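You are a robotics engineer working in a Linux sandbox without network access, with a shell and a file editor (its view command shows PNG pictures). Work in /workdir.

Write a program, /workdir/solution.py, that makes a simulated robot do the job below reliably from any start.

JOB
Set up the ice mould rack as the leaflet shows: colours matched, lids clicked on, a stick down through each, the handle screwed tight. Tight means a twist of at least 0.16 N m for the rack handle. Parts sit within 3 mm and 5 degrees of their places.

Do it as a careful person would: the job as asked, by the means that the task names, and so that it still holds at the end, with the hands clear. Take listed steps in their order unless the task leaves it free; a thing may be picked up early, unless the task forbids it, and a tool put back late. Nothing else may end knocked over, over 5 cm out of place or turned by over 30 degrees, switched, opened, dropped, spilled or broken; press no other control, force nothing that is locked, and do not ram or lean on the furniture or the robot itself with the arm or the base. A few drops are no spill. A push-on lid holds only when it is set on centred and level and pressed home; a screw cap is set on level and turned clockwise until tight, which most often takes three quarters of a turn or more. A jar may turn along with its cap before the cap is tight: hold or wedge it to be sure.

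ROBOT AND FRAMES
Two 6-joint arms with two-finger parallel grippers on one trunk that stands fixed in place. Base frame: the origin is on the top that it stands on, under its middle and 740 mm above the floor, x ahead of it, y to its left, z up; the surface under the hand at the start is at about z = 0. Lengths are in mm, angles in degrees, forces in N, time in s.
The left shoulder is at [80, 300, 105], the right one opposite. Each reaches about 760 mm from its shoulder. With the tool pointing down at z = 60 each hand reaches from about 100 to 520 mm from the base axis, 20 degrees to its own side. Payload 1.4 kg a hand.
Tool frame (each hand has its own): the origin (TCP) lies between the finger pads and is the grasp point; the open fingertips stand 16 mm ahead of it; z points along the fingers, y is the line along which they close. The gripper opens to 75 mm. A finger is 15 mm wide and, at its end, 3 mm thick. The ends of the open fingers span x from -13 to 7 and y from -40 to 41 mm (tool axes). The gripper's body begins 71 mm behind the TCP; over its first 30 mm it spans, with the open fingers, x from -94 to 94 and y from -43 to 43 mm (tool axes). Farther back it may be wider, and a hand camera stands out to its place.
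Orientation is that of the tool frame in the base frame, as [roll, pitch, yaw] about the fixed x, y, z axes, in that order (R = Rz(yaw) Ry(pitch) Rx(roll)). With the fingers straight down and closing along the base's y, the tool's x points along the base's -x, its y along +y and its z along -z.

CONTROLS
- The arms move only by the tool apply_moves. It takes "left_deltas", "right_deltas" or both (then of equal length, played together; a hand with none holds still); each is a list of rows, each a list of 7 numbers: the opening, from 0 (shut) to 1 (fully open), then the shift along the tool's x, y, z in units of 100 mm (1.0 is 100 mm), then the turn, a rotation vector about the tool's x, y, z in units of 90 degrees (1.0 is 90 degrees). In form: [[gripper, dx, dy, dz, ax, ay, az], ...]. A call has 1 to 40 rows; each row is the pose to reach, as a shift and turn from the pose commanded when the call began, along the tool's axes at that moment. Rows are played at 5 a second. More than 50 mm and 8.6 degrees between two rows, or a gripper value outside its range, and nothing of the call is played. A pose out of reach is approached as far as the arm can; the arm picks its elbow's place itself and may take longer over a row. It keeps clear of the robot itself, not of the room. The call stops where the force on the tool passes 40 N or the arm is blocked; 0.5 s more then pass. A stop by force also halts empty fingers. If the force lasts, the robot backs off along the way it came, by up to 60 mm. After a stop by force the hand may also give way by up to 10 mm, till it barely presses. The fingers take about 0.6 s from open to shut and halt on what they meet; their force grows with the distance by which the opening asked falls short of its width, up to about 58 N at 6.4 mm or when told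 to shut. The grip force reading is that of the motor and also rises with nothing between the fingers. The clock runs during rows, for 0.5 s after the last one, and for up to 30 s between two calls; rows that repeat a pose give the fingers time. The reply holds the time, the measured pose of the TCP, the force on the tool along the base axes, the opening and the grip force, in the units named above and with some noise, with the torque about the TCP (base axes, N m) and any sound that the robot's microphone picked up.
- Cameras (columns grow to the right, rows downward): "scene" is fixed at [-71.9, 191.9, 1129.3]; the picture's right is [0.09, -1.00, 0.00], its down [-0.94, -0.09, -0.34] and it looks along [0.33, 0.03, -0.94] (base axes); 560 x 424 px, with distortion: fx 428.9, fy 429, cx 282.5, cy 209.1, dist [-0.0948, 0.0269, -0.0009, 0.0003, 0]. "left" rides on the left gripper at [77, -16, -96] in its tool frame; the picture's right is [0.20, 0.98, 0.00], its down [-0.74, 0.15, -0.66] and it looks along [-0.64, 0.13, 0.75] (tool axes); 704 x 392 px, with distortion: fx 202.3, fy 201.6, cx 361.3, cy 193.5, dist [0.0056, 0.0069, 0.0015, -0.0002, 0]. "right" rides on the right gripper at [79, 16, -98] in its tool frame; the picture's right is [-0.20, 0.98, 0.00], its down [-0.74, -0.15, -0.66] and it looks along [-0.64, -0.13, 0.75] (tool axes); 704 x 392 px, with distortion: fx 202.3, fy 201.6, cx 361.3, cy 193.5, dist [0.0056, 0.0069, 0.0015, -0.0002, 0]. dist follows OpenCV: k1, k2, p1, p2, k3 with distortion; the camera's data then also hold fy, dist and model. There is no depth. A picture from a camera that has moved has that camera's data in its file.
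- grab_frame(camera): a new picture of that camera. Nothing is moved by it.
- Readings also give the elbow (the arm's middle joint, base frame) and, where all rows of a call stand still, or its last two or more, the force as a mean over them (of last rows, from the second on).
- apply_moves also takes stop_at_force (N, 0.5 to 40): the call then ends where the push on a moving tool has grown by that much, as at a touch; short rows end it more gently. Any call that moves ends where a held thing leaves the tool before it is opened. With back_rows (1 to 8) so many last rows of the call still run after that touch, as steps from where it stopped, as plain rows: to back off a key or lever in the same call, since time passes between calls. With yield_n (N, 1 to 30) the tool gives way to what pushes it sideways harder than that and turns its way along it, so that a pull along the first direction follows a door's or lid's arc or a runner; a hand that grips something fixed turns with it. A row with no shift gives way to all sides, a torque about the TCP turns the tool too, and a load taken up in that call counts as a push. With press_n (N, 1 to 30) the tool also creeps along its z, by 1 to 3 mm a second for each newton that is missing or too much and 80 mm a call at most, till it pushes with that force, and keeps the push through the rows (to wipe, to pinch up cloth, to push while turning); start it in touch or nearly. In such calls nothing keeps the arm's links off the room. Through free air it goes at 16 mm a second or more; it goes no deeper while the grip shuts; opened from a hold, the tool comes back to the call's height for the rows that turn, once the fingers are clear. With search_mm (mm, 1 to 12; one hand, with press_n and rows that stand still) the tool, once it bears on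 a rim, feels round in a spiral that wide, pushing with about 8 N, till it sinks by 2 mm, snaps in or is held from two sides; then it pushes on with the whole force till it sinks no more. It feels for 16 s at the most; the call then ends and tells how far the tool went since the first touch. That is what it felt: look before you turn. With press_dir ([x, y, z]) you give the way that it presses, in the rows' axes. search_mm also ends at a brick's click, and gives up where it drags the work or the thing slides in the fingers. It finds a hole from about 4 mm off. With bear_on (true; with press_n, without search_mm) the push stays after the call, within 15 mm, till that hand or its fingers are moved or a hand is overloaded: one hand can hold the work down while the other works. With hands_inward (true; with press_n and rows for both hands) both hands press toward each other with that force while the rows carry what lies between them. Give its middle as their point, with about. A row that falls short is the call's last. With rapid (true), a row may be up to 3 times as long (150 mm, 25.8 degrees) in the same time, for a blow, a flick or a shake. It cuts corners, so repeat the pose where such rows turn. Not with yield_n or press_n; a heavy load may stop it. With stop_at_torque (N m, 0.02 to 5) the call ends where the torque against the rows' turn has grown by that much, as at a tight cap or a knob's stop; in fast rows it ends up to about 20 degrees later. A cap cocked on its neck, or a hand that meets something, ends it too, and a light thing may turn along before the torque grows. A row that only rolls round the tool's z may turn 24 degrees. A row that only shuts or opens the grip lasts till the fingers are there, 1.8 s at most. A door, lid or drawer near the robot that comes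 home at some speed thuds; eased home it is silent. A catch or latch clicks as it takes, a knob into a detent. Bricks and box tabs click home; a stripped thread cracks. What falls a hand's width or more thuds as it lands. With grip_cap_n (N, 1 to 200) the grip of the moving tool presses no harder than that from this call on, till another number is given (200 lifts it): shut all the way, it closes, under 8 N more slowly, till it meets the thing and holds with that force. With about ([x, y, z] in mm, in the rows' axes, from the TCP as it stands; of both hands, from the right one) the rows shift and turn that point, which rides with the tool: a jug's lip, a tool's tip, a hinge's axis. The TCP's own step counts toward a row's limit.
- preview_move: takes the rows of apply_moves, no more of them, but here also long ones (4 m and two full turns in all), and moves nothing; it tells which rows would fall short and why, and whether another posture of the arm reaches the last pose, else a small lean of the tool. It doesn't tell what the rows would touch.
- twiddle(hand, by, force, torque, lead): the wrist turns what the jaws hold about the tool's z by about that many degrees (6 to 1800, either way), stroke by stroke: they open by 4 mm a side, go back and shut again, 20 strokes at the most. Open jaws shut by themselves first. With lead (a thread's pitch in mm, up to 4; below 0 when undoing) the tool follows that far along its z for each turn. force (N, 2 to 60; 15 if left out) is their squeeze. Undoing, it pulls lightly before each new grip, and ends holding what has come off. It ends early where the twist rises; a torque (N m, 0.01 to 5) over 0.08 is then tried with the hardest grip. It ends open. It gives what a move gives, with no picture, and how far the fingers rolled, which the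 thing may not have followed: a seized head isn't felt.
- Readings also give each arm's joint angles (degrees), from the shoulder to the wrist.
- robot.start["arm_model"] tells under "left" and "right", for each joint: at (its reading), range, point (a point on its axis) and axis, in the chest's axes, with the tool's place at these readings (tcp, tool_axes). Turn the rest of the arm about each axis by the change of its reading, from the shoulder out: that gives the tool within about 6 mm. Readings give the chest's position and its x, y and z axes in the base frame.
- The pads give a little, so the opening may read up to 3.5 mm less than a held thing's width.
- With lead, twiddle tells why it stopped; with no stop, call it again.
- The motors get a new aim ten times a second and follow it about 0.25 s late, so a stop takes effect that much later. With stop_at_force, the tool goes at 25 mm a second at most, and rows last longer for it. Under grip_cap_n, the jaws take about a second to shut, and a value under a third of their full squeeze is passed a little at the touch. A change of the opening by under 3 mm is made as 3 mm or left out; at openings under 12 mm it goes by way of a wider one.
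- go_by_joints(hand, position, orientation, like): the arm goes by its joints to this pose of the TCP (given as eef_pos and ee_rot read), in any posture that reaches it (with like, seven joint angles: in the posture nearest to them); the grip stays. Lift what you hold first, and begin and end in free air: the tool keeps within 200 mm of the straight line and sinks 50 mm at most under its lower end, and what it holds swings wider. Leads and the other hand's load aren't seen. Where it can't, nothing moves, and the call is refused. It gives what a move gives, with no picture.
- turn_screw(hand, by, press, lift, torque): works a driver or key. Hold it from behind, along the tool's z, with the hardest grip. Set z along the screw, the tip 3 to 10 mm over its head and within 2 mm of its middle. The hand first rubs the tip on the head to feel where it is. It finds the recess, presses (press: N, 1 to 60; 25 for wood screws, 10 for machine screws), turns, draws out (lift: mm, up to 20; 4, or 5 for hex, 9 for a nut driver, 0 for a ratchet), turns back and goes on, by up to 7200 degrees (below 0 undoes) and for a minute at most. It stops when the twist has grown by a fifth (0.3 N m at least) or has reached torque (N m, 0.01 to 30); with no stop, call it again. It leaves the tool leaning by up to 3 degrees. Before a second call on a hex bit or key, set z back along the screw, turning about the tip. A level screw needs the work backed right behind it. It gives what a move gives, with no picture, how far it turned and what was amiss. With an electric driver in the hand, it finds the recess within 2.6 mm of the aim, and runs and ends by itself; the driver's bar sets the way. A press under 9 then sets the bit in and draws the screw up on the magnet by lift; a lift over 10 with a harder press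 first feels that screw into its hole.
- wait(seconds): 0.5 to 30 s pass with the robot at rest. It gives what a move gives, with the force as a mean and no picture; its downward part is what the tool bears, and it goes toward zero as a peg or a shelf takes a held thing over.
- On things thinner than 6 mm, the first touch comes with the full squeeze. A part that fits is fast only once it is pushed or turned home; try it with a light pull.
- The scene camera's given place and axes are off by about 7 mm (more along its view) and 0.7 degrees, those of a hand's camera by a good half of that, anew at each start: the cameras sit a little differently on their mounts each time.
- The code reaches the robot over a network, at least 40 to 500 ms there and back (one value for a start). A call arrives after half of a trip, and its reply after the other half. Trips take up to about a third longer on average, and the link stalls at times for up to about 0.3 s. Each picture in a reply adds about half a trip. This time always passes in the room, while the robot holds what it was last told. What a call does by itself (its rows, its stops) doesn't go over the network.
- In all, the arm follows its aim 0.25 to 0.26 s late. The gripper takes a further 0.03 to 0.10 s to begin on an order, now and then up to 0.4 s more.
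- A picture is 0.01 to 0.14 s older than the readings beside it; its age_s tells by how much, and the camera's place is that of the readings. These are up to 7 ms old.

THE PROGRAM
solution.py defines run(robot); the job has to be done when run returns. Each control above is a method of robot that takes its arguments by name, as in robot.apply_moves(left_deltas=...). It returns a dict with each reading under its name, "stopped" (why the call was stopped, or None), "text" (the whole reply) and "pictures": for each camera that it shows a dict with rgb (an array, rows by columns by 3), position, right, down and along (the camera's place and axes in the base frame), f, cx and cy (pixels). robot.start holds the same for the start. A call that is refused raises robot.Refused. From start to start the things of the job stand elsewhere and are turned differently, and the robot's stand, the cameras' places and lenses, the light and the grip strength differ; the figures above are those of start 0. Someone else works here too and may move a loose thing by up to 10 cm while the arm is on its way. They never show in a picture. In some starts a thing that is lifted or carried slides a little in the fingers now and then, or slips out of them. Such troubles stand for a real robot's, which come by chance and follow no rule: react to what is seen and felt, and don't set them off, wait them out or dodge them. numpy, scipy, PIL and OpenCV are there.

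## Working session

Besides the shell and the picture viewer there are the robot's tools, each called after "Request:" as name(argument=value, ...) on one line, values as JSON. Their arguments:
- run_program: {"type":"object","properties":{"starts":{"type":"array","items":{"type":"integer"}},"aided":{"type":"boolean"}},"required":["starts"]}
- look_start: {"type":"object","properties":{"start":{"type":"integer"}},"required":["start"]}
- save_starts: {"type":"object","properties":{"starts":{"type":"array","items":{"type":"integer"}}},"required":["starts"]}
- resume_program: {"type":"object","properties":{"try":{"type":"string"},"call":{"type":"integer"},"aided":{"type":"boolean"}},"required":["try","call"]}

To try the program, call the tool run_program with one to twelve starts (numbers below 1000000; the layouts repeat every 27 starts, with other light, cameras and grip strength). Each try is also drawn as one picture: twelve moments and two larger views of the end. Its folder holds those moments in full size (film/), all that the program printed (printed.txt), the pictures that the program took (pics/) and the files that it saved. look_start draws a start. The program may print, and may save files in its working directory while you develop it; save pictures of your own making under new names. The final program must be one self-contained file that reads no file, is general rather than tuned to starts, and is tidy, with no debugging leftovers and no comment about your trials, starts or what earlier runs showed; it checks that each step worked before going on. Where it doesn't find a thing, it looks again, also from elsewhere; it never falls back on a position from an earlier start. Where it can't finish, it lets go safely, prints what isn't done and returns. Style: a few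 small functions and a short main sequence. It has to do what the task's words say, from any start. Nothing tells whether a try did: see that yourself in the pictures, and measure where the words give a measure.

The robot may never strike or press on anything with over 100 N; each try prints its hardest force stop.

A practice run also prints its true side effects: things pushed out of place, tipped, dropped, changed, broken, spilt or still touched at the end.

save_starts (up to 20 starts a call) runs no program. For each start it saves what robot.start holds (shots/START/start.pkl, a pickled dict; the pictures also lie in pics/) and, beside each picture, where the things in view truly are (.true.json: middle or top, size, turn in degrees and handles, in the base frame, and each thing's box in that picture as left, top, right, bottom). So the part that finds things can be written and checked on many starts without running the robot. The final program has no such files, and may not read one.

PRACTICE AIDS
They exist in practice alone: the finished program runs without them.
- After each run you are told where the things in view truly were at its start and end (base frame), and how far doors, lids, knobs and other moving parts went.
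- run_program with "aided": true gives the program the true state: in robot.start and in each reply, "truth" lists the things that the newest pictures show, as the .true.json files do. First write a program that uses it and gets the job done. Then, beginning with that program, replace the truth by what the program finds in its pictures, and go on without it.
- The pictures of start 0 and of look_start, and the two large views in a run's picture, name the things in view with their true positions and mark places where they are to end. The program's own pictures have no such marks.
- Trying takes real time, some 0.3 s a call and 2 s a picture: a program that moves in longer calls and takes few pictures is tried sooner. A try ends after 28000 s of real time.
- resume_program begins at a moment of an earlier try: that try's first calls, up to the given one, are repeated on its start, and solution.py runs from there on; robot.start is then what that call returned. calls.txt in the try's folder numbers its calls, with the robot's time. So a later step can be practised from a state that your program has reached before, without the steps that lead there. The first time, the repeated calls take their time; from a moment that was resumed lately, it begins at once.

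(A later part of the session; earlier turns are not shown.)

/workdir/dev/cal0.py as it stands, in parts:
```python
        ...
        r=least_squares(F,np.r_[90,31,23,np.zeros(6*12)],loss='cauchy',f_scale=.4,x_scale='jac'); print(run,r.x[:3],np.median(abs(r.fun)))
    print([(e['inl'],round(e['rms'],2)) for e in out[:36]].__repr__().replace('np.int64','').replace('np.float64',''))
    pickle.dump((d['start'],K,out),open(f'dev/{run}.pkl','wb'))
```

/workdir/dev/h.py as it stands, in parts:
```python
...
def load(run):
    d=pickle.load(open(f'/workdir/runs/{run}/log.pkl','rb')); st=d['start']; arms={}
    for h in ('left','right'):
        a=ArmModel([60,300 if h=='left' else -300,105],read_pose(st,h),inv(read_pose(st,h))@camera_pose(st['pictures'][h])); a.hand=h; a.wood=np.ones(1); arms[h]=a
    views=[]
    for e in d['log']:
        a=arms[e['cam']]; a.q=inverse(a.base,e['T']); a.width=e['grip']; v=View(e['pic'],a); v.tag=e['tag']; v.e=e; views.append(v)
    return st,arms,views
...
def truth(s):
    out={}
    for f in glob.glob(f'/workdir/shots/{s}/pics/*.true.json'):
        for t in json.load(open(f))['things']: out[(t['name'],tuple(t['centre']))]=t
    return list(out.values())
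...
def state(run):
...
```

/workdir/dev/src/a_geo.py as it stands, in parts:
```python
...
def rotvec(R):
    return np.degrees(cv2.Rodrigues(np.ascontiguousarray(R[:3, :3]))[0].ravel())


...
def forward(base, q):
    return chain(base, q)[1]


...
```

```bash
cd /workdir/dev; cat src/h_table.py src/k_survey.py x_dev.py e6.py e8.py e9.py e10.py h.py; grep -n "def fit_arm" -A32 src_v1/c_rack2.py
```

```text
class Table:
    """A map of the table: where its wood is bare, where boards lie, and how high the rest is."""

    CELL, CORNER, SIZE, LEVELS = 10, np.array([-150, -850, 4]), (90, 175), 8

    def __init__(self, views):
        self.points = self.CORNER + self.CELL * grid(*map(range, (*self.SIZE, self.LEVELS)))
        wood, seen = np.zeros((2, *self.points.shape[:-1]))
        pale = np.zeros(self.SIZE)
        for view in views:
            near = np.linalg.norm(self.points[:, :, 0] - view.eye, axis=-1) < 600
            rgb = view.at(self.points[near])
            woody = view.woodiness(rgb)
            wood[near] += woody > 0.5
            seen[near] += np.isfinite(woody)
            pale[near] += view.tint(rgb[:, 0], PALE) > 0.5
        self.seen = seen[..., 0] > 0
        self.taken = np.cumprod((wood < 2) & (wood < 0.3 * seen), -1) > 0
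        self.bare = self.seen & ~self.taken[..., 0]
        self.board = ndimage.median_filter(pale > 0.5 * wood[..., 0], 3)
        self.field = None

    def share_bare(self, points):
        cells = (points - self.CORNER)[..., :2] / self.CELL
        return ndimage.map_coordinates(np.float32(self.bare), np.moveaxis(cells, -1, 0), order=1).mean(-1)

    def leaflet(self, rack):
        """The leaflet as a solid. It leans back from a straight foot that faces the rack from behind it."""
        front, behind = (grid(depths, range(-165, 166, 15), [0]).reshape(-1, 3) for depths in ((-25, -8), (8, 25, 45)))
        feet = pose(spin(Z, np.arange(-20, 21, 2))[:, None], rack[:3, 3] + grid(range(110, 380, 5), range(-160, 161, 20), [0]).reshape(-1, 3))
        score = self.share_bare(apply(feet, front)) - self.share_bare(apply(feet, behind))
        foot = feet[np.unravel_index(score.argmax(), score.shape)]
        across = np.arange(-330, 331, 10)
        covered = ndimage.uniform_filter1d(self.share_bare(apply(foot, grid([8, 16, 24], across, [0])[:, :, 0].swapaxes(0, 1))), 5) < 0.7
        runs = ndimage.label(covered | (abs(across) < 150))[0]
        low, high = across[runs == runs[len(runs) // 2]][[0, -1]]
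        return foot @ pose(spin(Y, 13), (8, (low + high) / 2, 0)), (8, (high - low) / 2, 0, 0, 0, 330)

    def forget(self, known):
        """Leaves out of the clutter what stands at or near these obstacles."""
        self.taken[known.distance(self.points[:, :, 1], 40) < 32] = False
        clutter = self.taken & self.taken[..., 1:2]
        self.field = (ndimage.distance_transform_edt(~np.pad(clutter, ((0, 0), (0, 0), (0, 9)))) - 0.5) * self.CELL

    def distance(self, points):
        """How far each point is from the clutter."""
        cells = np.clip(np.round((points - self.CORNER) / self.CELL), 0, np.array(self.field.shape) - 1).astype(int)
        return self.field[cells[..., 0], cells[..., 1], cells[..., 2]]

    def spots(self, known, radius):
        """Flat bare spots this wide that are clear of the known obstacles, the roomiest first and well apart."""
        room = np.maximum(*(ndimage.distance_transform_edt(self.bare & (self.board == board)) for board in (True, False))) * self.CELL
        room = np.minimum(room, known.distance(self.points[:, :, 1], 90) - 15)
        chosen = []
        for cell in sorted(map(tuple, np.argwhere(room > radius)), key=lambda cell: -room[cell]):
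            spot = np.r_[self.points[cell][0, :2], BOARD * self.board[cell]]
            if all(np.linalg.norm(spot - other) > 55 for other in chosen):
                chosen.append(spot)
        return chosen


# ---------------------------------------------------------------- the first look round

SWEEP = {"left": (-75, 100, 6), "right": (-40, 60, 4)}
UNSEEN = [(shift(0, 0, 0), (900, 1200, 0, 0, 0, 126)), (shift(600, 0, 0), (110, 1200, 0, 0, 0, 400))] + MAST


def parked(arm):
    return arm.over(50 if arm.hand == "left" else -25, 290, 230, 23)


def sweep(arm, obstacles, offset=0.0):
    """Pictures of all the table that this arm reaches."""
    arm.fingers(0, 10)
    azimuths = np.linspace(*SWEEP[arm.hand]) + offset
    views = []
    for T in [arm.over(a, 230, 172, 5) for a in azimuths] + [arm.over(a, 300, 176, 9, 100) for a in azimuths[::-1]]:
        with suppress(Trouble):
            arm.travel(T, obstacles)
            views.append(arm.look())
    return views


def poses_facing(arm, point, obstacles, count, seed):
    """Tool poses, as unlike as can be, from which the hand's camera sees a point well."""
    dice, n = np.random.default_rng(seed), 4000
    R = leaning(heading(point - arm.base) + dice.uniform(-25, 25, n), dice.uniform(0, 40, n), dice.uniform(-105, 105, n), dice.uniform(-25, 25, n))
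    distance = dice.uniform(190, 460, n)
    seen_at = arm.mount()[:3, 3] + distance[:, None] * unit(np.c_[dice.uniform(-0.4, -0.15, n), dice.uniform(-0.3, 0.3, n), np.ones(n)])
    tools = pose(R, point - (R @ seen_at[..., None])[..., 0])
    q = arm.joints_for(tools)
    good = np.flatnonzero(slack(q) > 4)[:700]
    good = good[arm.room(q[good], obstacles, arm.width) > 15]
    good = good[distance[good] < distance[good].min(initial=999) + 90]
    spread, chosen = q[good] / (15, 25, 25, 15, 15, 40), [0]
    for _ in range(min(count, len(good))):
        chosen.append(np.linalg.norm(spread[:, None] - spread[chosen], axis=-1).min(1).argmax())
    return [tools[n] for n in sorted(good[chosen[1:]], key=lambda n: q[n, 5])]


def calibrate(arm, views, obstacles, known_rack=None):
    """Finds the arm's errors from pictures of the empty rack. Adds them to the views and gives the rack's pose."""
    for attempt in range(4):
        score, rack = max((search_rack(view, [0] * 6) for view in views[-12:]), key=lambda found: found[0])
        rack = known_rack if known_rack is not None and not attempt else rack
        fresh = []
        for T in poses_facing(arm, apply(rack, PLATE_TOP * Z), obstacles, 8, attempt):
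            with suppress(Trouble):
                arm.travel(T, obstacles)
                fresh.append(arm.look())
        views += fresh
        for slop in (9, 2):
            sightings = [found for view in fresh if (found := sight_rack(view, rack, slop))]
            if len(sightings) < 5:
                break
            x, off = fit_arm(arm, sightings, rack, [40, 40, 8])
            log('cal', arm.hand, score, len(sightings), off, x)
            if np.sort(off)[-2] > 4:
                break
            rack = rack @ level_pose(*x[15:])
            if known_rack is not None and np.abs(gap(rack, known_rack) / (14, 14, 1, 1, 1, 3)).max() < 1:
                rack, x = known_rack, fit_arm(arm, sightings, known_rack, [0.01] * 3)[0]
            arm.errors = x[:15]
            for view in views:
                view.place()
        else:
            if sight_rack(fresh[-1], rack, 2) or sight_rack(fresh[-2], rack, 2):
                return rack
        views[:] = views[-12:] + views[:-12] if False else views
    raise Trouble("the rack was not found")


# ---- development hooks
import pickle, time, os, traceback
OUT = open('out.txt', 'w')
np.set_printoptions(precision=2, suppress=True, linewidth=220)
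VIEWS = []
CALLS = [0]; T0 = time.time()
def log(*a): print(f'[{CALLS[0]} {time.process_time():.0f} {time.time()-T0:.0f}]', *a, file=OUT, flush=True)
class Spy:
    def __init__(s, robot): s.robot = robot; s.start = robot.start; s.Refused = robot.Refused
    def __getattr__(s, name):
        f = getattr(s.robot, name)
        def call(**kw):
            o = f(**kw); CALLS[0] += 1
            extra = [l for l in o['text'].split('\n') if l and not l.startswith(('left_', 'right_', 'clock', 'chest')) and 'joints allow' not in l]
            if name != 'grab_frame' and (extra or o.get('stopped')): log('   >>', name, o.get('stopped'), ' | '.join(extra)[:400])
            return o
        return call
_look = Arm.look
def look(self):
    v = _look(self); v.call = CALLS[0]; v.held = None if self.held is None else (self.held.kind, self.held.colour, self.grip.copy())
    VIEWS.append(dict(hand=self.hand, call=CALLS[0], q=v.q, width=v.width, focal=v.focal, centre=v.centre, dist=v.dist, held=v.held))
    return v
Arm.look = look
def dump(arms, **more):
    pickle.dump(dict(views=VIEWS, arms={a.hand: {k: v for k, v in a.__dict__.items() if k not in ('robot', 'reply', 'held')} for a in arms}, **more), open('state.pkl', 'wb'))
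def restore(robot, run):
    d = pickle.load(open(f'/workdir/runs/{run}/state.pkl', 'rb')); arms = []
    for h in ('left', 'right'):
        a = Arm.__new__(Arm); a.held = None; a.__dict__.update(d['arms'][h]); a.robot = robot; a.read(robot.start); arms.append(a)
    return arms, d
def run(robot):
    robot=Spy(robot); arms=[Arm(robot,'left'),Arm(robot,'right')]; L,R=arms; rack=None
    try:
        for a in arms:
            q=a.joints_for(shift(a.tool[:3,3]+[-10,0,45])@pose(leaning(a.q[0],12))); a.follow(steps(a.q,q,20,5))
        ob=lambda a:Obstacles(UNSEEN+(R if a is L else L).solids())
        R.travel(parked(R),ob(R))
        views={}
        for a in arms:
            views[a]=sweep(a,ob(a)); log('swept',len(views[a]))
            rack=calibrate(a,views[a],ob(a),rack); log(rack[:2,3],heading(rack[:3,0]),a.errors)
            errs=[]
            for T in [a.over(20,250,175,10,r) for r in (0,60)]+[a.over(10,330,175,15,-50),a.over(25,400,190,25,0)]:
                a.travel(T,ob(a)); e=[np.linalg.norm(gap(a.tool,T)[:3])]; n=CALLS[0]; a.settle(T); e+=[np.linalg.norm(gap(a.tool,T)[:3]),CALLS[0]-n]
                T=shift(0,0,-25)@T; a.straight(T); e+=[np.linalg.norm(gap(a.tool,T)[:3])]; errs.append(e)
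            log('motion',np.array(errs).ravel())
            a.travel(parked(a),ob(a))
    except Exception: log(traceback.format_exc())
    dump(arms,rack=rack)
def up(mm): return shift(0,0,mm)
def run(robot):
    robot=Spy(robot); arms,d=restore(robot,'010_start0'); L,R=arms; rack=d['rack']; a=L
    parts=[Part(*p) for p in pickle.load(open('/workdir/dev/parts0.pkl','rb'))]
    fix=solids_of('mast',shift(0,0,0))+solids_of('leaflet',pose(spin(Y,15),(512,250,0)))+solids_of('holder',level_pose(395,-15,90))+solids_of('rack',rack)
    parts+=[Part('stick',None,level_pose(395,75-36*k,90,8)) for k in range(6)]
    def ob(*without): return Obstacles(fix+R.solids()+[s for p in parts if p not in without and p is not a.held for s in solids_of(p.kind,p.place)])
    def near(x,y): return min(parts,key=lambda p:np.hypot(*(p.middle[:2]-(x,y))))
    def st(tag): log(tag,'tcp',a.tool[:3,3],'F',a.force,'w',a.width,'gf',a.reply['left_gripper_force'])
    try:
        for p,hole in ((near(165,375),5),(near(323,515),0),(near(558,547),4)):
            G=GRASPS['mould']; goal=rack@shift(*HOLES[hole,:2],5)
            c1,T1=accesses(a,G,p.place,25,ob(p)); c2,T2=accesses(a,G,goal,55,ob(p)); n=(c1+c2).argmin(); g=G[n]; log(p,n,c1,c2)
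            if not np.isfinite((c1+c2)[n]): continue
            a.opening=g.opening; a.travel(viewpoint(a,p.middle,T1[n][:3,:3],ob()),ob()); v1=a.look(); old=p.middle
            p.place=fit_part([v1],p,p.place,loose_spread(p)*np.array([1,1,.5,1,1,1])); log('look',p.middle-old,p.middle,p.tilt,likeness([v1],p,p.place))
            T=accesses(a,[g],p.place,25,ob(p))[1][0]; Gp=inv(p.place)@T
            a.travel(up(25)@T,ob()); v2=a.look(); old=p.middle
            p.place=fit_part([v1,v2],p,p.place,loose_spread(p)*np.array([1,1,.5,1,1,1]),(4,3,2)); log('look2',p.middle-old,likeness([v2],p,p.place))
            T=p.place@Gp; a.straight(T); st('down'); log(gap(T,a.tool)); a.fingers(0,10); st('shut')
            a.held=p; a.grip=inv(Gp); a.straight(up(25)@a.tool); st('up'); v=a.look()
            P=fit_part([v],p,v.tool@a.grip,[4,1,4,1.5,8,1.5],pivot=v.tool); log('in hand',gap(v.tool@a.grip,P),likeness([v],p,P)); a.grip=inv(v.tool)@P
            T=accesses(a,[Grasp(inv(a.grip),ANY_WAY,48,62)],goal,55,ob())[1][0]; goal=T@a.grip
            a.travel(up(55)@T,ob()); st('over'); v=a.look()
            P=fit_part([v],p,v.tool@a.grip,[4,1,4,1.5,8,1.5],pivot=v.tool); log('in hand',gap(v.tool@a.grip,P),likeness([v],p,P)); a.grip=inv(v.tool)@P
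            s=sight_rack(v,rack,2); log('rack',None if s is None else gap(rack,s[1]))
            T=goal@inv(a.grip); a.settle(up(55)@T); a.straight(up(6)@T); st('in'); log(gap(T,a.tool))
            for k in range(3): a.straight(up(2-4*k)@T); st('lower'); log((a.tool@a.grip)[:3,3]-goal[:3,3])
            a.straight(up(0.5)@a.tool); a.fingers(62); a.held=None; p.place=goal; a.straight(up(40)@a.tool); v=a.look()
            a.travel(viewpoint(a,p.middle+25*Z,a.tool[:3,:3],ob()),ob()); v2=a.look()
            p.place=fit_part([v,v2],p,goal,[4,4,4,3,3,.01]); log('placed',gap(goal,p.place),likeness([v2],p,p.place))
    except Exception: log(traceback.format_exc())
    dump(arms,rack=rack,parts=[(p.kind,p.colour,p.place) for p in parts])
def up(mm): return shift(0,0,mm)
def run(robot):
    robot=Spy(robot); arms,d=restore(robot,'013_start0'); L,R=arms; rack=d['rack']; a=L
    parts=[Part(*p) for p in d['parts']]
    fix=solids_of('mast',shift(0,0,0))+solids_of('leaflet',pose(spin(Y,15),(512,250,0)))+solids_of('holder',level_pose(395,-15,90))+solids_of('rack',rack)
    def ob(*without): return Obstacles(fix+R.solids()+[s for p in parts if p not in without and p is not a.held for s in solids_of(p.kind,p.place)])
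    def near(x,y): return min(parts,key=lambda p:np.hypot(*(p.middle[:2]-(x,y))))
    def st(tag): log(tag,'tcp',a.tool[:3,3],'F',a.force,'w',a.width,'gf',a.reply['left_gripper_force'],'aim-q',a.aim-a.q,'tq',a.reply['left_ft_torque'])
    try:
        near(342,335).place=shift(342,335,6); near(346,183).place=shift(346,183,6)
        p=near(323,-15); p.place=level_pose(323,-15,90,8)
        G=GRASPS['lid']; goal=level_pose(342,335,90,71)
        c1,T1=accesses(a,G,p.place,25,ob(p)); c2,T2=accesses(a,G,goal,20,ob(p)); n=(c1+c2).argmin(); g=G[n]; log(p,n,c1,c2)
        a.opening=g.opening; a.travel(viewpoint(a,p.middle,T1[n][:3,:3],ob()),ob()); v1=a.look()
        T=T1[n]; Gp=inv(p.place)@T
        a.travel(up(25)@T,ob()); a.settle(up(25)@T); v2=a.look()
        a.straight(up(3)@T); st('down')
        for k in range(3): a.straight(up(-1-3*k)@T,free=False); st('touch')
        a.fingers(0,20); st('shut'); a.held=p; a.grip=inv(a.tool)@p.place; log(gap(T,a.tool))
        a.straight(up(30)@a.tool); st('up'); v=a.look()
        T=accesses(a,[Grasp(inv(a.grip),EITHER_WAY,11,30)],goal,20,ob())[1][0]
        a.travel(up(30)@T,ob()); st('over'); v=a.look(); a.straight(up(10)@T); a.settle(up(10)@T); v=a.look()
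        for k in range(9): a.straight(up(4-5*k)@T,mm=60,free=False) if k<2 else a.send(a.joints_for(up(4-5*k)@T)[None]); st('press')
        v=a.look(); a.straight(up(1)@a.tool,free=False); st('eased'); a.fingers(30); a.held=None; p.place=goal
        a.straight(up(30)@a.tool); a.look(); a.travel(viewpoint(a,p.middle,a.tool[:3,:3],ob()),ob()); a.look()
    except Exception: log(traceback.format_exc())
    dump(arms,rack=rack,parts=[(p.kind,p.colour,p.place) for p in parts])
def up(mm): return shift(0,0,mm)
def run(robot):
    robot=Spy(robot); arms,d=restore(robot,'014_start0'); L,R=arms; rack=d['rack']; a=L
    parts=[Part(*p) for p in d['parts']]
    fix=solids_of('mast',shift(0,0,0))+solids_of('leaflet',pose(spin(Y,15),(512,250,0)))+solids_of('holder',level_pose(395,-15,90))+solids_of('rack',rack)
    def ob(*without): return Obstacles(fix+R.solids()+[s for p in parts if p not in without and p is not a.held for s in solids_of(p.kind,p.place)])
    def near(x,y): return min(parts,key=lambda p:np.hypot(*(p.middle[:2]-(x,y))))
    def st(tag): log(tag,'tcp',a.tool[:3,3],'F',a.force,'w',a.width,'gf',a.reply['left_gripper_force'])
    try:
        lid=near(342,335); lid.place=level_pose(343,334,90,68.5)
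        p=near(395,75)
        G=GRASPS['stick']; goal=level_pose(343,334,90,70)
        c1,T1=accesses(a,G,p.place,40,ob(p)); c2,T2=accesses(a,G,goal,32,ob(p)); n=(c1+c2).argmin(); g=G[n]; log(p,n,c1.reshape(11,5),c2.reshape(11,5))
        a.opening=g.opening; a.travel(viewpoint(a,p.middle+20*Z,T1[n][:3,:3],ob()),ob()); v1=a.look()
        T=T1[n]; Gp=inv(p.place)@T
        a.travel(up(40)@T,ob()); v2=a.look(); a.straight(T); a.settle(T); a.look(); st('down')
        a.fingers(0,20); st('shut'); a.held=p; a.grip=inv(a.tool)@p.place; log(gap(T,a.tool)); a.look()
        for k in range(4): a.straight(up(10+10*k)@T); st('up')
        v=a.look()
        T=accesses(a,[Grasp(inv(a.grip),EITHER_WAY,2,16)],goal,32,ob())[1][0]; tip=a.grip[:3,3]
        a.travel(up(35)@T,ob()); st('over'); v=a.look(); a.straight(up(28)@T); a.settle(up(28)@T,tip); v=a.look()
        for k in range(9): a.straight(up(22-4*k)@T); st('press'); log(apply(a.tool,tip))
        v=a.look(); a.fingers(16); a.held=None; a.look(); p.place=level_pose(343,334,90,60)
        a.straight(up(25)@a.tool); a.look()
    except Exception: log(traceback.format_exc())
    dump(arms,rack=rack,parts=[(p.kind,p.colour,p.place) for p in parts])
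"""offline harness"""
import pickle,sys,glob,json,time,os
for f in sorted(glob.glob('/workdir/dev/src/[a-w]_*.py')): exec(compile(open(f).read(),f,'exec'))
np.set_printoptions(precision=2,suppress=True,linewidth=200)
def read_pose(o,h):
    r,p,y=o[h+'_ee_rot']; return pose(spin(Z,y)@spin(Y,p)@spin(X,r),o[h+'_eef_pos'])
def load(run):
    d=pickle.load(open(f'/workdir/runs/{run}/log.pkl','rb')); st=d['start']; arms={}
    for h in ('left','right'):
        a=ArmModel([60,300 if h=='left' else -300,105],read_pose(st,h),inv(read_pose(st,h))@camera_pose(st['pictures'][h])); a.hand=h; a.wood=np.ones(1); arms[h]=a
    views=[]
    for e in d['log']:
        a=arms[e['cam']]; a.q=inverse(a.base,e['T']); a.width=e['grip']; v=View(e['pic'],a); v.tag=e['tag']; v.e=e; views.append(v)
    return st,arms,views
def show(ims,out='/workdir/dev/a.png',cols=2,sc=1,flip=False):
    ims=[cv2.resize(np.ascontiguousarray(i[::-1,::-1] if flip else i),None,fx=sc,fy=sc,interpolation=cv2.INTER_CUBIC if sc>1 else cv2.INTER_AREA) for i in ims]
    H=max(i.shape[0] for i in ims);W=max(i.shape[1] for i in ims); o=np.zeros((-(-len(ims)//cols)*H,cols*W,3),np.uint8)
    for k,i in enumerate(ims): o[k//cols*H:k//cols*H+i.shape[0],k%cols*W:k%cols*W+i.shape[1]]=i
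    cv2.imwrite(out,o[...,::-1])
def big(v,sc): return cv2.resize(v.pixels[...,:3].copy(),None,fx=sc,fy=sc,interpolation=cv2.INTER_CUBIC)
def dots(im,uv,c=(255,255,0),sc=1,r=0):
    for p in np.reshape(uv,(-1,2)):
        if np.isfinite(p).all() and abs(p).max()<5000: cv2.circle(im,tuple(np.int32(np.round((p+.5)*sc-.5)).tolist()),r,c,-1)
RUNS7=[f'007_start{s}' for s in (1,2,3,6,8,11,14,15,16,17,21,24)]
def truth(s):
    out={}
    for f in glob.glob(f'/workdir/shots/{s}/pics/*.true.json'):
        for t in json.load(open(f))['things']: out[(t['name'],tuple(t['centre']))]=t
    return list(out.values())
def loaded(run):
    st,arms,V=load(run); E,rack=pickle.load(open(f'/workdir/runs/{run}/cal.pkl','rb'))
    for h,a in arms.items(): a.errors=E[h]
    for v in V: v.place()
    return st,arms,V,rack
def state(run):
    d=pickle.load(open(f'/workdir/runs/{run}/state.pkl','rb')); arms={}
    for h in ('left','right'):
        a=Arm.__new__(Arm); a.held=None; a.__dict__.update(d['arms'][h]); arms[h]=a
    files=[f for f in sorted(glob.glob(f'/workdir/runs/{run}/pics/*.png'),key=lambda f:int(os.path.basename(f).split('_')[0])) if 'scene' not in f and not os.path.basename(f).startswith('000')]
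    files=files[len(files)-len(d['views']):]; V=[]
    for e,f in zip(d['views'],files):
        a=arms[e['hand']]; assert e['hand'] in f; q,w=a.q,a.width; a.q,a.width=e['q'],e['width']
        v=View(dict(rgb=cv2.imread(f)[...,::-1].copy(),f=e['focal'][0],fy=e['focal'][1],cx=e['centre'][0],cy=e['centre'][1],dist=e['dist']),a); v.e=e; v.call=e['call']; V.append(v); a.q,a.width=q,w
    return d,arms,V
69:def fit_arm(arm, sightings, rack, rack_spread):
70-    """The arm's errors and the step of the rack for which all sightings show one level rack, and each one's miss in mm."""
71-    corners = box((-70, -100, PLATE_TOP), (70, 100, PLATE_TOP))[::2]
72-    seen = [apply(inv(view.camera) @ place, corners) for view, place in sightings]
73-    q = np.array([view.q for view, _ in sightings])
74-
75-    def residuals(x):
76-        cameras = arm.tool_at(q, x[:-3]) @ arm.mount(x[:-3])
77-        return (apply(inv(cameras) @ rack @ level_pose(*x[-3:]), corners) - seen).ravel()
78-    spread, x = np.r_[arm.SPREAD, rack_spread], np.r_[arm.errors, 0, 0, 0]
79-    for scale in (20, 4, 1):
80-        x = solve(residuals, spread, scale, x)
81-    return x[:-3], level_pose(*x[-3:]), np.linalg.norm(residuals(x).reshape(len(q), -1, 3), axis=-1).mean(1)
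```

View /workdir/start0/pics/000_scene.png

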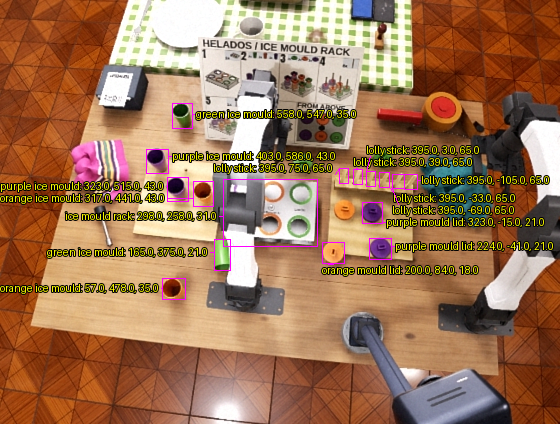

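```bash
cd /workdir/dev; cat t29.py t24.py m.py; ls ../runs; cat > t30.py <<'E'
from h import *
for s in range(27):
    T=truth(s); print(s,' '.join(f"{t['name'].replace('ice ','')[:9].replace(' ','_')}:{t['centre'][0]:.0f},{t['centre'][1]:.0f},{t['centre'][2]:.0f}" for t in T if 'stick' not in t['name'] or 'holder' in t['name']))
    if s>1: break
print(json.dumps(T[0]))
E
python3 t30.py
```

```text
__name__='x'; exec(open('t24.py').read())
ims=[]
for run in ['010_start0','010_start6','010_start15','007_start11','007_start3','007_start24']:
    arms,V,rack=get(run); t=time.time(); M=Table(V); t1=time.time()-t; L,sz=M.leaflet(rack); print(run,L[:2,3],sz[1],heading(L[:3,0]),t1,time.time()-t)
    P=[{'mould':Mould,'lid':Lid,'handle':Handle}[k](pl,c) for k,c,pl,sc in pickle.load(open(f'/workdir/runs/{run}/found.pkl','rb')) if sc>.6]
    H=Holder(search_holder(V,np.arange(-2.5,3)*36))
    im=np.zeros((*M.SIZE,3),np.uint8); im[M.seen]=(60,60,200); im[M.bare]=(150,100,60); im[M.bare&M.board]=(220,200,130)
    M.forget(Obstacles(sum((p.solids() for p in P+[H,Rack(rack)]),MAST)))
    h=M.taken.sum(-1); im[h>1]=(h[h>1,None]*30*np.array([1,1,1]))
    im=cv2.resize(im,None,fx=4,fy=4,interpolation=0); 
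    for p in apply(L,[[0,y,0] for y in range(-int(sz[1]),int(sz[1]),10)]): c=((p-M.CORNER)[:2]/10+.5)*4; cv2.circle(im,(int(c[1]),int(c[0])),1,(255,0,0),-1)
    for p in P: c=((p.middle-M.CORNER)[:2]/10+.5)*4; cv2.circle(im,(int(c[1]),int(c[0])),9,(0,255,0),1)
    for p in M.spots(Obstacles(sum((p.solids() for p in P+[H,Rack(rack)]),MAST)),40): c=((p-M.CORNER)[:2]/10+.5)*4; cv2.circle(im,(int(c[1]),int(c[0])),3,(0,255,255),-1)
    ims.append(im)
show(ims,cols=2,flip=True)
exec(open('h.py').read())
import sys
KIND={'ice mould':'mould','mould lid':'lid'}
def true_list(s):
    out=[]
    for t in truth(s):
        for k,v in KIND.items():
            if t['name'].endswith(k) and t['name'].split()[0] in ('purple','orange','green'): out.append((v,['purple','orange','green'].index(t['name'].split()[0]),np.array(t['centre']),t['yaw'],t['tilt']))
    return out
def get(run):
    if run.startswith('007'): st,arms,V,rack=loaded(run)
    else: d,arms,V=state(run); rack=d['rack']
    return arms,V,rack
if __name__=='__main__':
  for run in sys.argv[1:]:
    s=int(run.split('start')[1]); arms,V,rack=get(run); T=true_list(s)
    t=time.time(); oth=Obstacles(Rack(rack).solids())
    P=find_parts(V,range(4),oth,lambda spot:oth.distance(spot,9)>0); print(run,f'{time.time()-t:.0f}s')
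    pickle.dump([(type(p).__name__.lower(),p.colour,p.place,p.score) for p in P],open(f'/workdir/runs/{run}/found.pkl','wb'))
    line_=[]
    for kind in ('mould','lid','handle'):
        for c in range(4):
            ps=[p for p in P if type(p).__name__.lower()==kind and p.colour==c]; o=[]
            for p in ps:
                m=[t for t in T if t[0]==kind and t[1]==c and np.linalg.norm(t[2][:2]-p.middle[:2])<25]
                if m:
                    t=m[0]; T=[u for u in T if u is not t]; e=apply(p.place,(35 if kind=='mould' else 12.5)*Z)-t[2]; x=f'{p.score:.2f} e{np.linalg.norm(e):.0f}'
                    if kind=='lid': x+=f' y{wrap(heading(p.slot(nearest_views(V,p.middle,3))[:3,0])-t[3],180):.0f}'
                    if abs(p.tilt-t[4])>8: x+=f' tilt{p.tilt:.0f}/{t[4]}'
                    o.append(x)
                else: o.append(f'{p.score:.2f}?({p.middle[0]:.0f},{p.middle[1]:.0f},{p.middle[2]:.0f})')
            if o: line_.append(f'{COLOURS[c][:1]}{kind[0]}: '+', '.join(o))
    print('  ',' | '.join(line_)); 
    if T: print('   MISSED',[(t[0],t[1],t[2],t[4]) for t in T])
#!/usr/bin/env python3
"""montage: m.py out scale cols [rot] files..."""
import sys,cv2,numpy as np,os
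out,sc,cols=sys.argv[1],float(sys.argv[2]),int(sys.argv[3]); fs=sys.argv[4:]
rot=False
if fs[0]=='rot': rot=True; fs=fs[1:]
ims=[]
for f in fs:
    crop=None
    if '@' in f: f,c=f.split('@'); crop=list(map(int,c.split(',')))
    im=cv2.imread(f)
    if crop: im=im[crop[1]:crop[3],crop[0]:crop[2]]
    if rot: im=im[::-1,::-1]
    im=cv2.resize(im,None,fx=sc,fy=sc,interpolation=cv2.INTER_CUBIC if sc>1 else cv2.INTER_AREA)
    cv2.putText(im,os.path.basename(f)[:-4],(3,14),0,0.5,(0,0,0),3);cv2.putText(im,os.path.basename(f)[:-4],(3,14),0,0.5,(0,255,255),1); ims.append(im)
H=max(i.shape[0] for i in ims);W=max(i.shape[1] for i in ims)
rows=(len(ims)+cols-1)//cols
o=np.zeros((rows*H,cols*W,3),np.uint8)
for k,i in enumerate(ims): o[k//cols*H:k//cols*H+i.shape[0],k%cols*W:k%cols*W+i.shape[1]]=i
cv2.imwrite(out,o)
002_start1
004_start0
005_start0
005_start5
005_start7
006_start0
007_start1
007_start11
007_start14
007_start15
007_start16
007_start17
007_start2
007_start21
007_start24
007_start3
007_start6
007_start8
008_start0
008_start1
008_start2
009_start3
009_start4
009_start5
010_start0
010_start15
010_start6
011_start0
012_start0
013_start0
014_start0
015_start0
0 mould_rac:298,258,31 purple_mo:323,515,43 purple_mo:403,586,43 orange_mo:57,478,35 orange_mo:317,441,43 green_mou:165,375,21 green_mou:558,547,35 purple_mo:224,-41,21 purple_mo:323,-15,21 orange_mo:200,84,18
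1 mould_rac:296,238,31 purple_mo:320,502,43 purple_mo:238,445,43 orange_mo:410,571,43 orange_mo:133,516,35 green_mou:149,129,35 green_mou:467,482,21 purple_mo:323,-15,21 orange_mo:503,-100,13 orange_mo:287,66,21
2 mould_rac:281,260,31 purple_mo:323,515,43 purple_mo:239,434,43 orange_mo:416,609,43 orange_mo:47,550,35 green_mou:314,589,43 green_mou:208,715,35 purple_mo:215,-155,17 purple_mo:323,-15,21 orange_mo:441,108,17
{"name": "ice mould rack", "centre": [281.0, 260.0, 31.0], "size": [236.0, 166.0, 62.0], "yaw": -90.0, "tilt": 0, "foot_top_z": [0.0, 62.0], "box": [128, -11, 549, 129]}
```

```bash
cd /workdir/runs; grep -E "press|eased|snap|touch|shut" 014_start0/out.txt | cut -c1-220; grep -E "shut|press" 015_start0/out.txt | cut -c1-160; ls 014_start0 015_start0; head -c 1500 014_start0/calls.txt | tail -c 600; df -h /workdir | tail -1
```

```text
[7 0 121] touch tcp [323.79 -15.91  39.7 ] F [ 1.1 -1.2  1.7] w 32.4 gf 0.1 aim-q [-0.2  -0.5   0.86 -0.5   0.28 -0.38] tq [0.0, 0.03, -0.03]
[8 0 124] touch tcp [323.79 -16.22  39.41] F [ 1.6 -3.9  4.2] w 32.4 gf 0.1 aim-q [-0.14  0.04  1.35 -1.01  0.16 -0.32] tq [-0.01, 0.1, 0.01]
[9 1 127] touch tcp [324.01 -15.9   38.9 ] F [-0.2 -1.3  6.2] w 32.4 gf 0.1 aim-q [ 0.08  0.52  1.95 -1.68 -0.06 -0.3 ] tq [-0.01, 0.08, -0.02]
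[10 1 136] shut tcp [323.31 -15.69  39.11] F [-0.5  0.1  4.4] w 11.5 gf 19.9 aim-q [ 0.1   0.76  1.61 -1.5   0.   -0.08] tq [-0.05, 0.04, -0.04]
[19 1 174] press tcp [342.53 335.73 106.92] F [ 1.1 -0.2 -0.2] w 11.5 gf 20.1 aim-q [-0.26  0.08  0.6  -0.3  -0.1  -0.31] tq [-0.01, 0.03, 0.01]
[20 1 176] press tcp [342.15 334.63 103.52] F [0.  0.9 2.8] w 11.5 gf 19.6 aim-q [-0.24  0.57  0.78 -0.66  0.75 -0.3 ] tq [-0.01, -0.08, -0.03]
[21 1 179] press tcp [342.25 334.53 103.43] F [1.  1.3 5.2] w 11.5 gf 19.3 aim-q [-0.09  0.3   1.24 -1.38  0.6   0.1 ] tq [-0.07, 0.02, 0.0]
[22 1 182] press tcp [341.38 333.84  97.45] F [-0.3  0.7  1.5] w 11.5 gf 20.1 aim-q [-0.03  0.69  0.6  -0.92  0.63  0.06] tq [-0.03, 0.07, -0.05]
[23 1 184] press tcp [341.49 333.74  96.85] F [1.2 0.7 7.6] w 11.5 gf 19.6 aim-q [-0.01  0.91  1.36 -1.81  0.65  0.08] tq [0.06, 0.12, -0.01]
[24 1 187] press tcp [341.99 333.33  96.38] F [ 0.   1.3 10. ] w 11.5 gf 20.0 aim-q [ 0.05  1.28  2.   -2.52  0.71  0.14] tq [0.06, 0.09, 0.02]
[25 1 190]    >> apply_moves None heard: snap
[25 1 190] press tcp [341.   333.43  95.2 ] F [ 1.4  1.6 12.4] w 11.5 gf 19.1 aim-q [ 0.02  1.85  2.26 -3.14  0.65  0.11] tq [0.1, 0.21, -0.04]
[26 1 193] press tcp [340.49 333.23  95.15] F [-0.4  1.2 17.2] w 11.5 gf 19.9 aim-q [ 0.02  2.75  2.43 -3.6   0.67  0.11] tq [0.12, 0.28, 0.05]
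[27 1 196] press tcp [340.59 333.03  95.18] F [-1.1  2.8 20.6] w 11.5 gf 19.9 aim-q [ 0.07  3.37  2.93 -4.31  0.65  0.16] tq [0.07, 0.36, 0.02]
[29 1 200] eased tcp [340.08 332.93  96.88] F [0.7 0.7 0. ] w 11.5 gf 20.0 aim-q [ 0.01  0.37 -0.4   0.13  0.38  0.2 ] tq [-0.03, 0.03, -0.01]
[10 0 133] shut tcp [394.62  76.27  65.54] F [ 0.3 -0.3  0.1] w 1.4 gf 19.6
[22 1 176] press tcp [343.22 333.06 149.78] F [-0.1  0.1 -0.5] w 1.4 gf 20.1
[23 1 179] press tcp [343.54 332.34 146.59] F [1.5 1.4 1.4] w 1.4 gf 19.7
[24 1 182] press tcp [343.47 332.55 142.48] F [3.4 0.9 1. ] w 1.4 gf 18.9
[25 1 185] press tcp [342.59 331.74 138.29] F [ 2.4 -0.4  0.9] w 1.4 gf 19.9
[26 1 188] press tcp [342.32 332.66 133.97] F [-0.1 -0.5  0.4] w 1.4 gf 19.5
[27 1 191] press tcp [343.04 331.95 130.87] F [0.9 0.  1.1] w 1.4 gf 19.1
[28 1 194] press tcp [342.77 333.18 126.87] F [ 2.4 -1.1  2.1] w 1.4 gf 19.4
[29 1 198] press tcp [343.59 332.17 122.69] F [2.5 0.3 2. ] w 1.4 gf 19.9
[30 1 201] press tcp [343.71 333.08 119.09] F [ 2.7 -0.5  1. ] w 1.4 gf 19.8
014_start0:
calls.txt
film
film.png
out.txt
pics
printed.txt
solution.py
state.pkl

015_start0:
calls.txt
film
film.png
out.txt
pics
printed.txt
solution.py
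state.pkl
 s apply_moves
44 77.2 s grab_frame
45 87.3 s apply_moves
46 88.2 s apply_moves
47 89.1 s apply_moves
48 90.5 s apply_moves
49 93.5 s apply_moves
50 94.4 s apply_moves
51 95.3 s apply_moves
52 96.2 s apply_moves
53 97.2 s apply_moves
54 98.5 s apply_moves
55 103.3 s apply_moves
56 104.2 s apply_moves
57 105.2 s apply_moves
58 106.1 s apply_moves
59 107.0 s apply_moves
60 108.3 s apply_moves
61 111.5 s apply_moves
62 112.5 s apply_moves
63 113.4 s apply_moves
64 114.3 s apply_moves
65 115.7 s apply_moves
66 118.3 s apply_moves
67 124.4 s apply_moves
68 126.2 s apply_moves
69 126.4 s grab_frame
/dev/vda        252G  2.9G   79G   4% /
```

```bash
cd /workdir/dev; cat > t31.py <<'E'
from h import *
import re
d=pickle.load(open('/workdir/runs/014_start0/state.pkl','rb'))
for v in d['views']: print(v['call'],v['q'])
def jac(q):
    T=forward(0,q); return np.array([np.r_[(forward(0,q+e*.01)[:3,3]-T[:3,3])/1000,np.radians(rotvec(forward(0,q+e*.01)[:3,:3]@T[:3,:3].T))]/np.radians(.01) for e in np.eye(6)])
q=[v['q'] for v in d['views'] if v['call']==28][0]
for l in open('/workdir/runs/014_start0/out.txt'):
    if ' press ' in l:
        f=lambda k:np.array([float(x) for x in re.search(k+r' \[([^\]]*)\]',l).group(1).replace(',',' ').split()])
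        tau=-jac(q)@np.r_[f('F'),f('tq')]; print(tau,f('aim-q'),tau/np.radians(f('aim-q')))
E
python3 t31.py
```

```text
2 [-54.44  29.86  72.15  69.97   1.38  31.66]
5 [-53.02  41.99  61.84  78.2    0.72  32.96]
12 [-52.61  42.12  60.28  79.35   0.06  33.08]
14 [ 15.78   6.81  96.86  78.09   1.37 -78.66]
18 [ 15.57   6.32 101.54  73.97   1.08 -78.76]
28 [ 15.38   4.42 107.55  67.88   0.28 -79.02]
32 [ 15.39   4.05 100.51  75.38   0.29 -79.11]
34 [ 18.15   5.23  90.81  84.16   0.05 -76.35]
[ 0.08 -0.07  0.2   0.21  0.07  0.06] [-0.26  0.08  0.6  -0.3  -0.1  -0.31] [-18.53 -50.57  18.97 -40.55 -42.26 -10.61]
[-0.23  0.81  0.82  0.11  0.01 -0.03] [-0.24  0.57  0.78 -0.66  0.75 -0.3 ] [53.73 81.62 60.07 -9.57  0.39  5.02]
[-0.33  1.34  1.58  0.24  0.12  0.05] [-0.09  0.3   1.24 -1.38  0.6   0.1 ] [212.88 256.56  73.1   -9.83  11.26  27.87]
[-0.16  0.32  0.26 -0.11 -0.05 -0.06] [-0.03  0.69  0.6  -0.92  0.63  0.06] [302.88  26.29  24.71   6.97  -4.69 -58.27]
[-0.15  1.91  2.11  0.16  0.17  0.04] [-0.01  0.91  1.36 -1.81  0.65  0.08] [845.39 120.34  88.89  -5.2   15.24  32.13]
[-0.39  2.56  2.44 -0.07  0.13  0.02] [ 0.05  1.28  2.   -2.52  0.71  0.14] [-445.09  114.43   70.      1.49   10.75   10.06]
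[-0.37  3.1   3.31  0.15  0.18  0.03] [ 0.02  1.85  2.26 -3.14  0.65  0.11] [-1047.94    96.      84.02    -2.82    15.71    13.81]
[-0.4   4.27  3.9  -0.39  0.33  0.04] [ 0.02  2.75  2.43 -3.6   0.67  0.11] [-1156.48    89.      92.05     6.17    28.09    18.83]
[-0.85  5.07  4.57 -0.56  0.21 -0.02] [ 0.07  3.37  2.93 -4.31  0.65  0.16] [-696.5    86.2    89.3     7.51   18.68   -6.9 ]
```

```bash
cd /workdir/dev; cat > t30.py <<'E'
from h import *
import collections
C=collections.defaultdict(list)
for s in range(40):
    for t in truth(s):
        k=t['name'].split(' ',1)[-1] if t['name'].split()[0] in ('purple','orange','green') else t['name']
        C[k].append((*t['centre'],t['yaw'],t['tilt'],s))
for k,v in C.items():
    v=np.array(v); print(k,len(v),'min',v.min(0)[:5],'max',v.max(0)[:5])
    if 'lid' in k or 'mould'==k[-5:] or 'stick' in k: print('   ',sorted(collections.Counter((int(z),int(t)) for z,t in v[:,[2,4]]).items()))
    if 'rack' in k: print(v[:27,[0,1,3]].astype(int).tolist())
v=np.array(C['lolly stick']); print([(int(s),v[v[:,5]==s][:,0].mean().round(),v[v[:,5]==s][:,1].min(),v[v[:,5]==s][:,1].max(),v[v[:,5]==s][0,3]) for s in np.unique(v[:,5])[:27]])
E
python3 t30.py | sed 's/np.float64//g'
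```

```text
ice mould rack 40 min [240. -47.  31. -95.   0.] max [309. 263.  31. -85.   0.]
[[298, 258, -89], [296, 238, -90], [281, 260, -90], [290, 150, -90], [290, 200, -90], [290, 250, -90], [288, -47, -87], [290, 150, -90], [282, 248, -87], [290, 250, -90], [290, 150, -90], [240, 200, -90], [291, 137, -91], [278, 245, -90], [287, 103, -88], [290, 250, -90], [309, 244, -89], [304, 243, -87], [283, 247, -95], [303, 243, -88], [275, 250, -92], [274, 263, -89], [286, 207, -93], [290, 250, -90], [286, 254, -85], [290, 250, -90], [290, 250, -90]]
ice mould 235 min [  -3.   13.   21. -178.    0.] max [573. 715.  43. 179.  85.]
    [((21, 85), 25), ((34, 54), 2), ((34, 56), 1), ((35, 0), 75), ((43, 0), 132)]
lolly stick 238 min [ 345. -405.   65.  -90.    0.] max [405.  76.  65. -89.   0.]
    [((65, 0), 238)]
mould lid 127 min [  78. -441.   13. -179.    0.] max [526. 158.  21. 180.  14.]
    [((13, 0), 49), ((17, 9), 9), ((17, 10), 2), ((17, 11), 1), ((18, 11), 3), ((18, 12), 5), ((19, 14), 1), ((21, 0), 57)]
[(0, (395.0), (-105.0), (75.0), (-90.0)), (1, (395.0), (-105.0), (75.0), (-90.0)), (2, (395.0), (-105.0), (75.0), (-90.0)), (3, (395.0), (-205.0), (-25.0), (-90.0)), (4, (395.0), (-155.0), (-11.0), (-90.0)), (5, (395.0), (-105.0), (75.0), (-90.0)), (6, (395.0), (-369.0), (-225.0), (-90.0)), (7, (395.0), (-205.0), (-25.0), (-90.0)), (8, (395.0), (-105.0), (75.0), (-90.0)), (9, (395.0), (-105.0), (75.0), (-90.0)), (10, (395.0), (-205.0), (-25.0), (-90.0)), (11, (345.0), (-155.0), (25.0), (-90.0)), (12, (395.0), (-205.0), (-25.0), (-90.0)), (13, (400.0), (-104.0), (76.0), (-90.0)), (14, (395.0), (-255.0), (-75.0), (-90.0)), (15, (395.0), (-105.0), (75.0), (-90.0)), (16, (395.0), (-105.0), (75.0), (-90.0)), (17, (395.0), (-105.0), (75.0), (-90.0)), (18, (395.0), (-105.0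), (75.0), (-90.0)), (19, (395.0), (-105.0), (75.0), (-90.0)), (20, (395.0), (-105.0), (75.0), (-90.0)), (21, (395.0), (-105.0), (75.0), (-90.0)), (22, (395.0), (-155.0), (25.0), (-90.0)), (23, (395.0), (-105.0), (75.0), (-90.0)), (24, (404.0), (-118.0), (62.0), (-89.0)), (25, (395.0), (-105.0), (75.0), (-90.0)), (26, (395.0), (-105.0), (75.0), (-90.0))]
```

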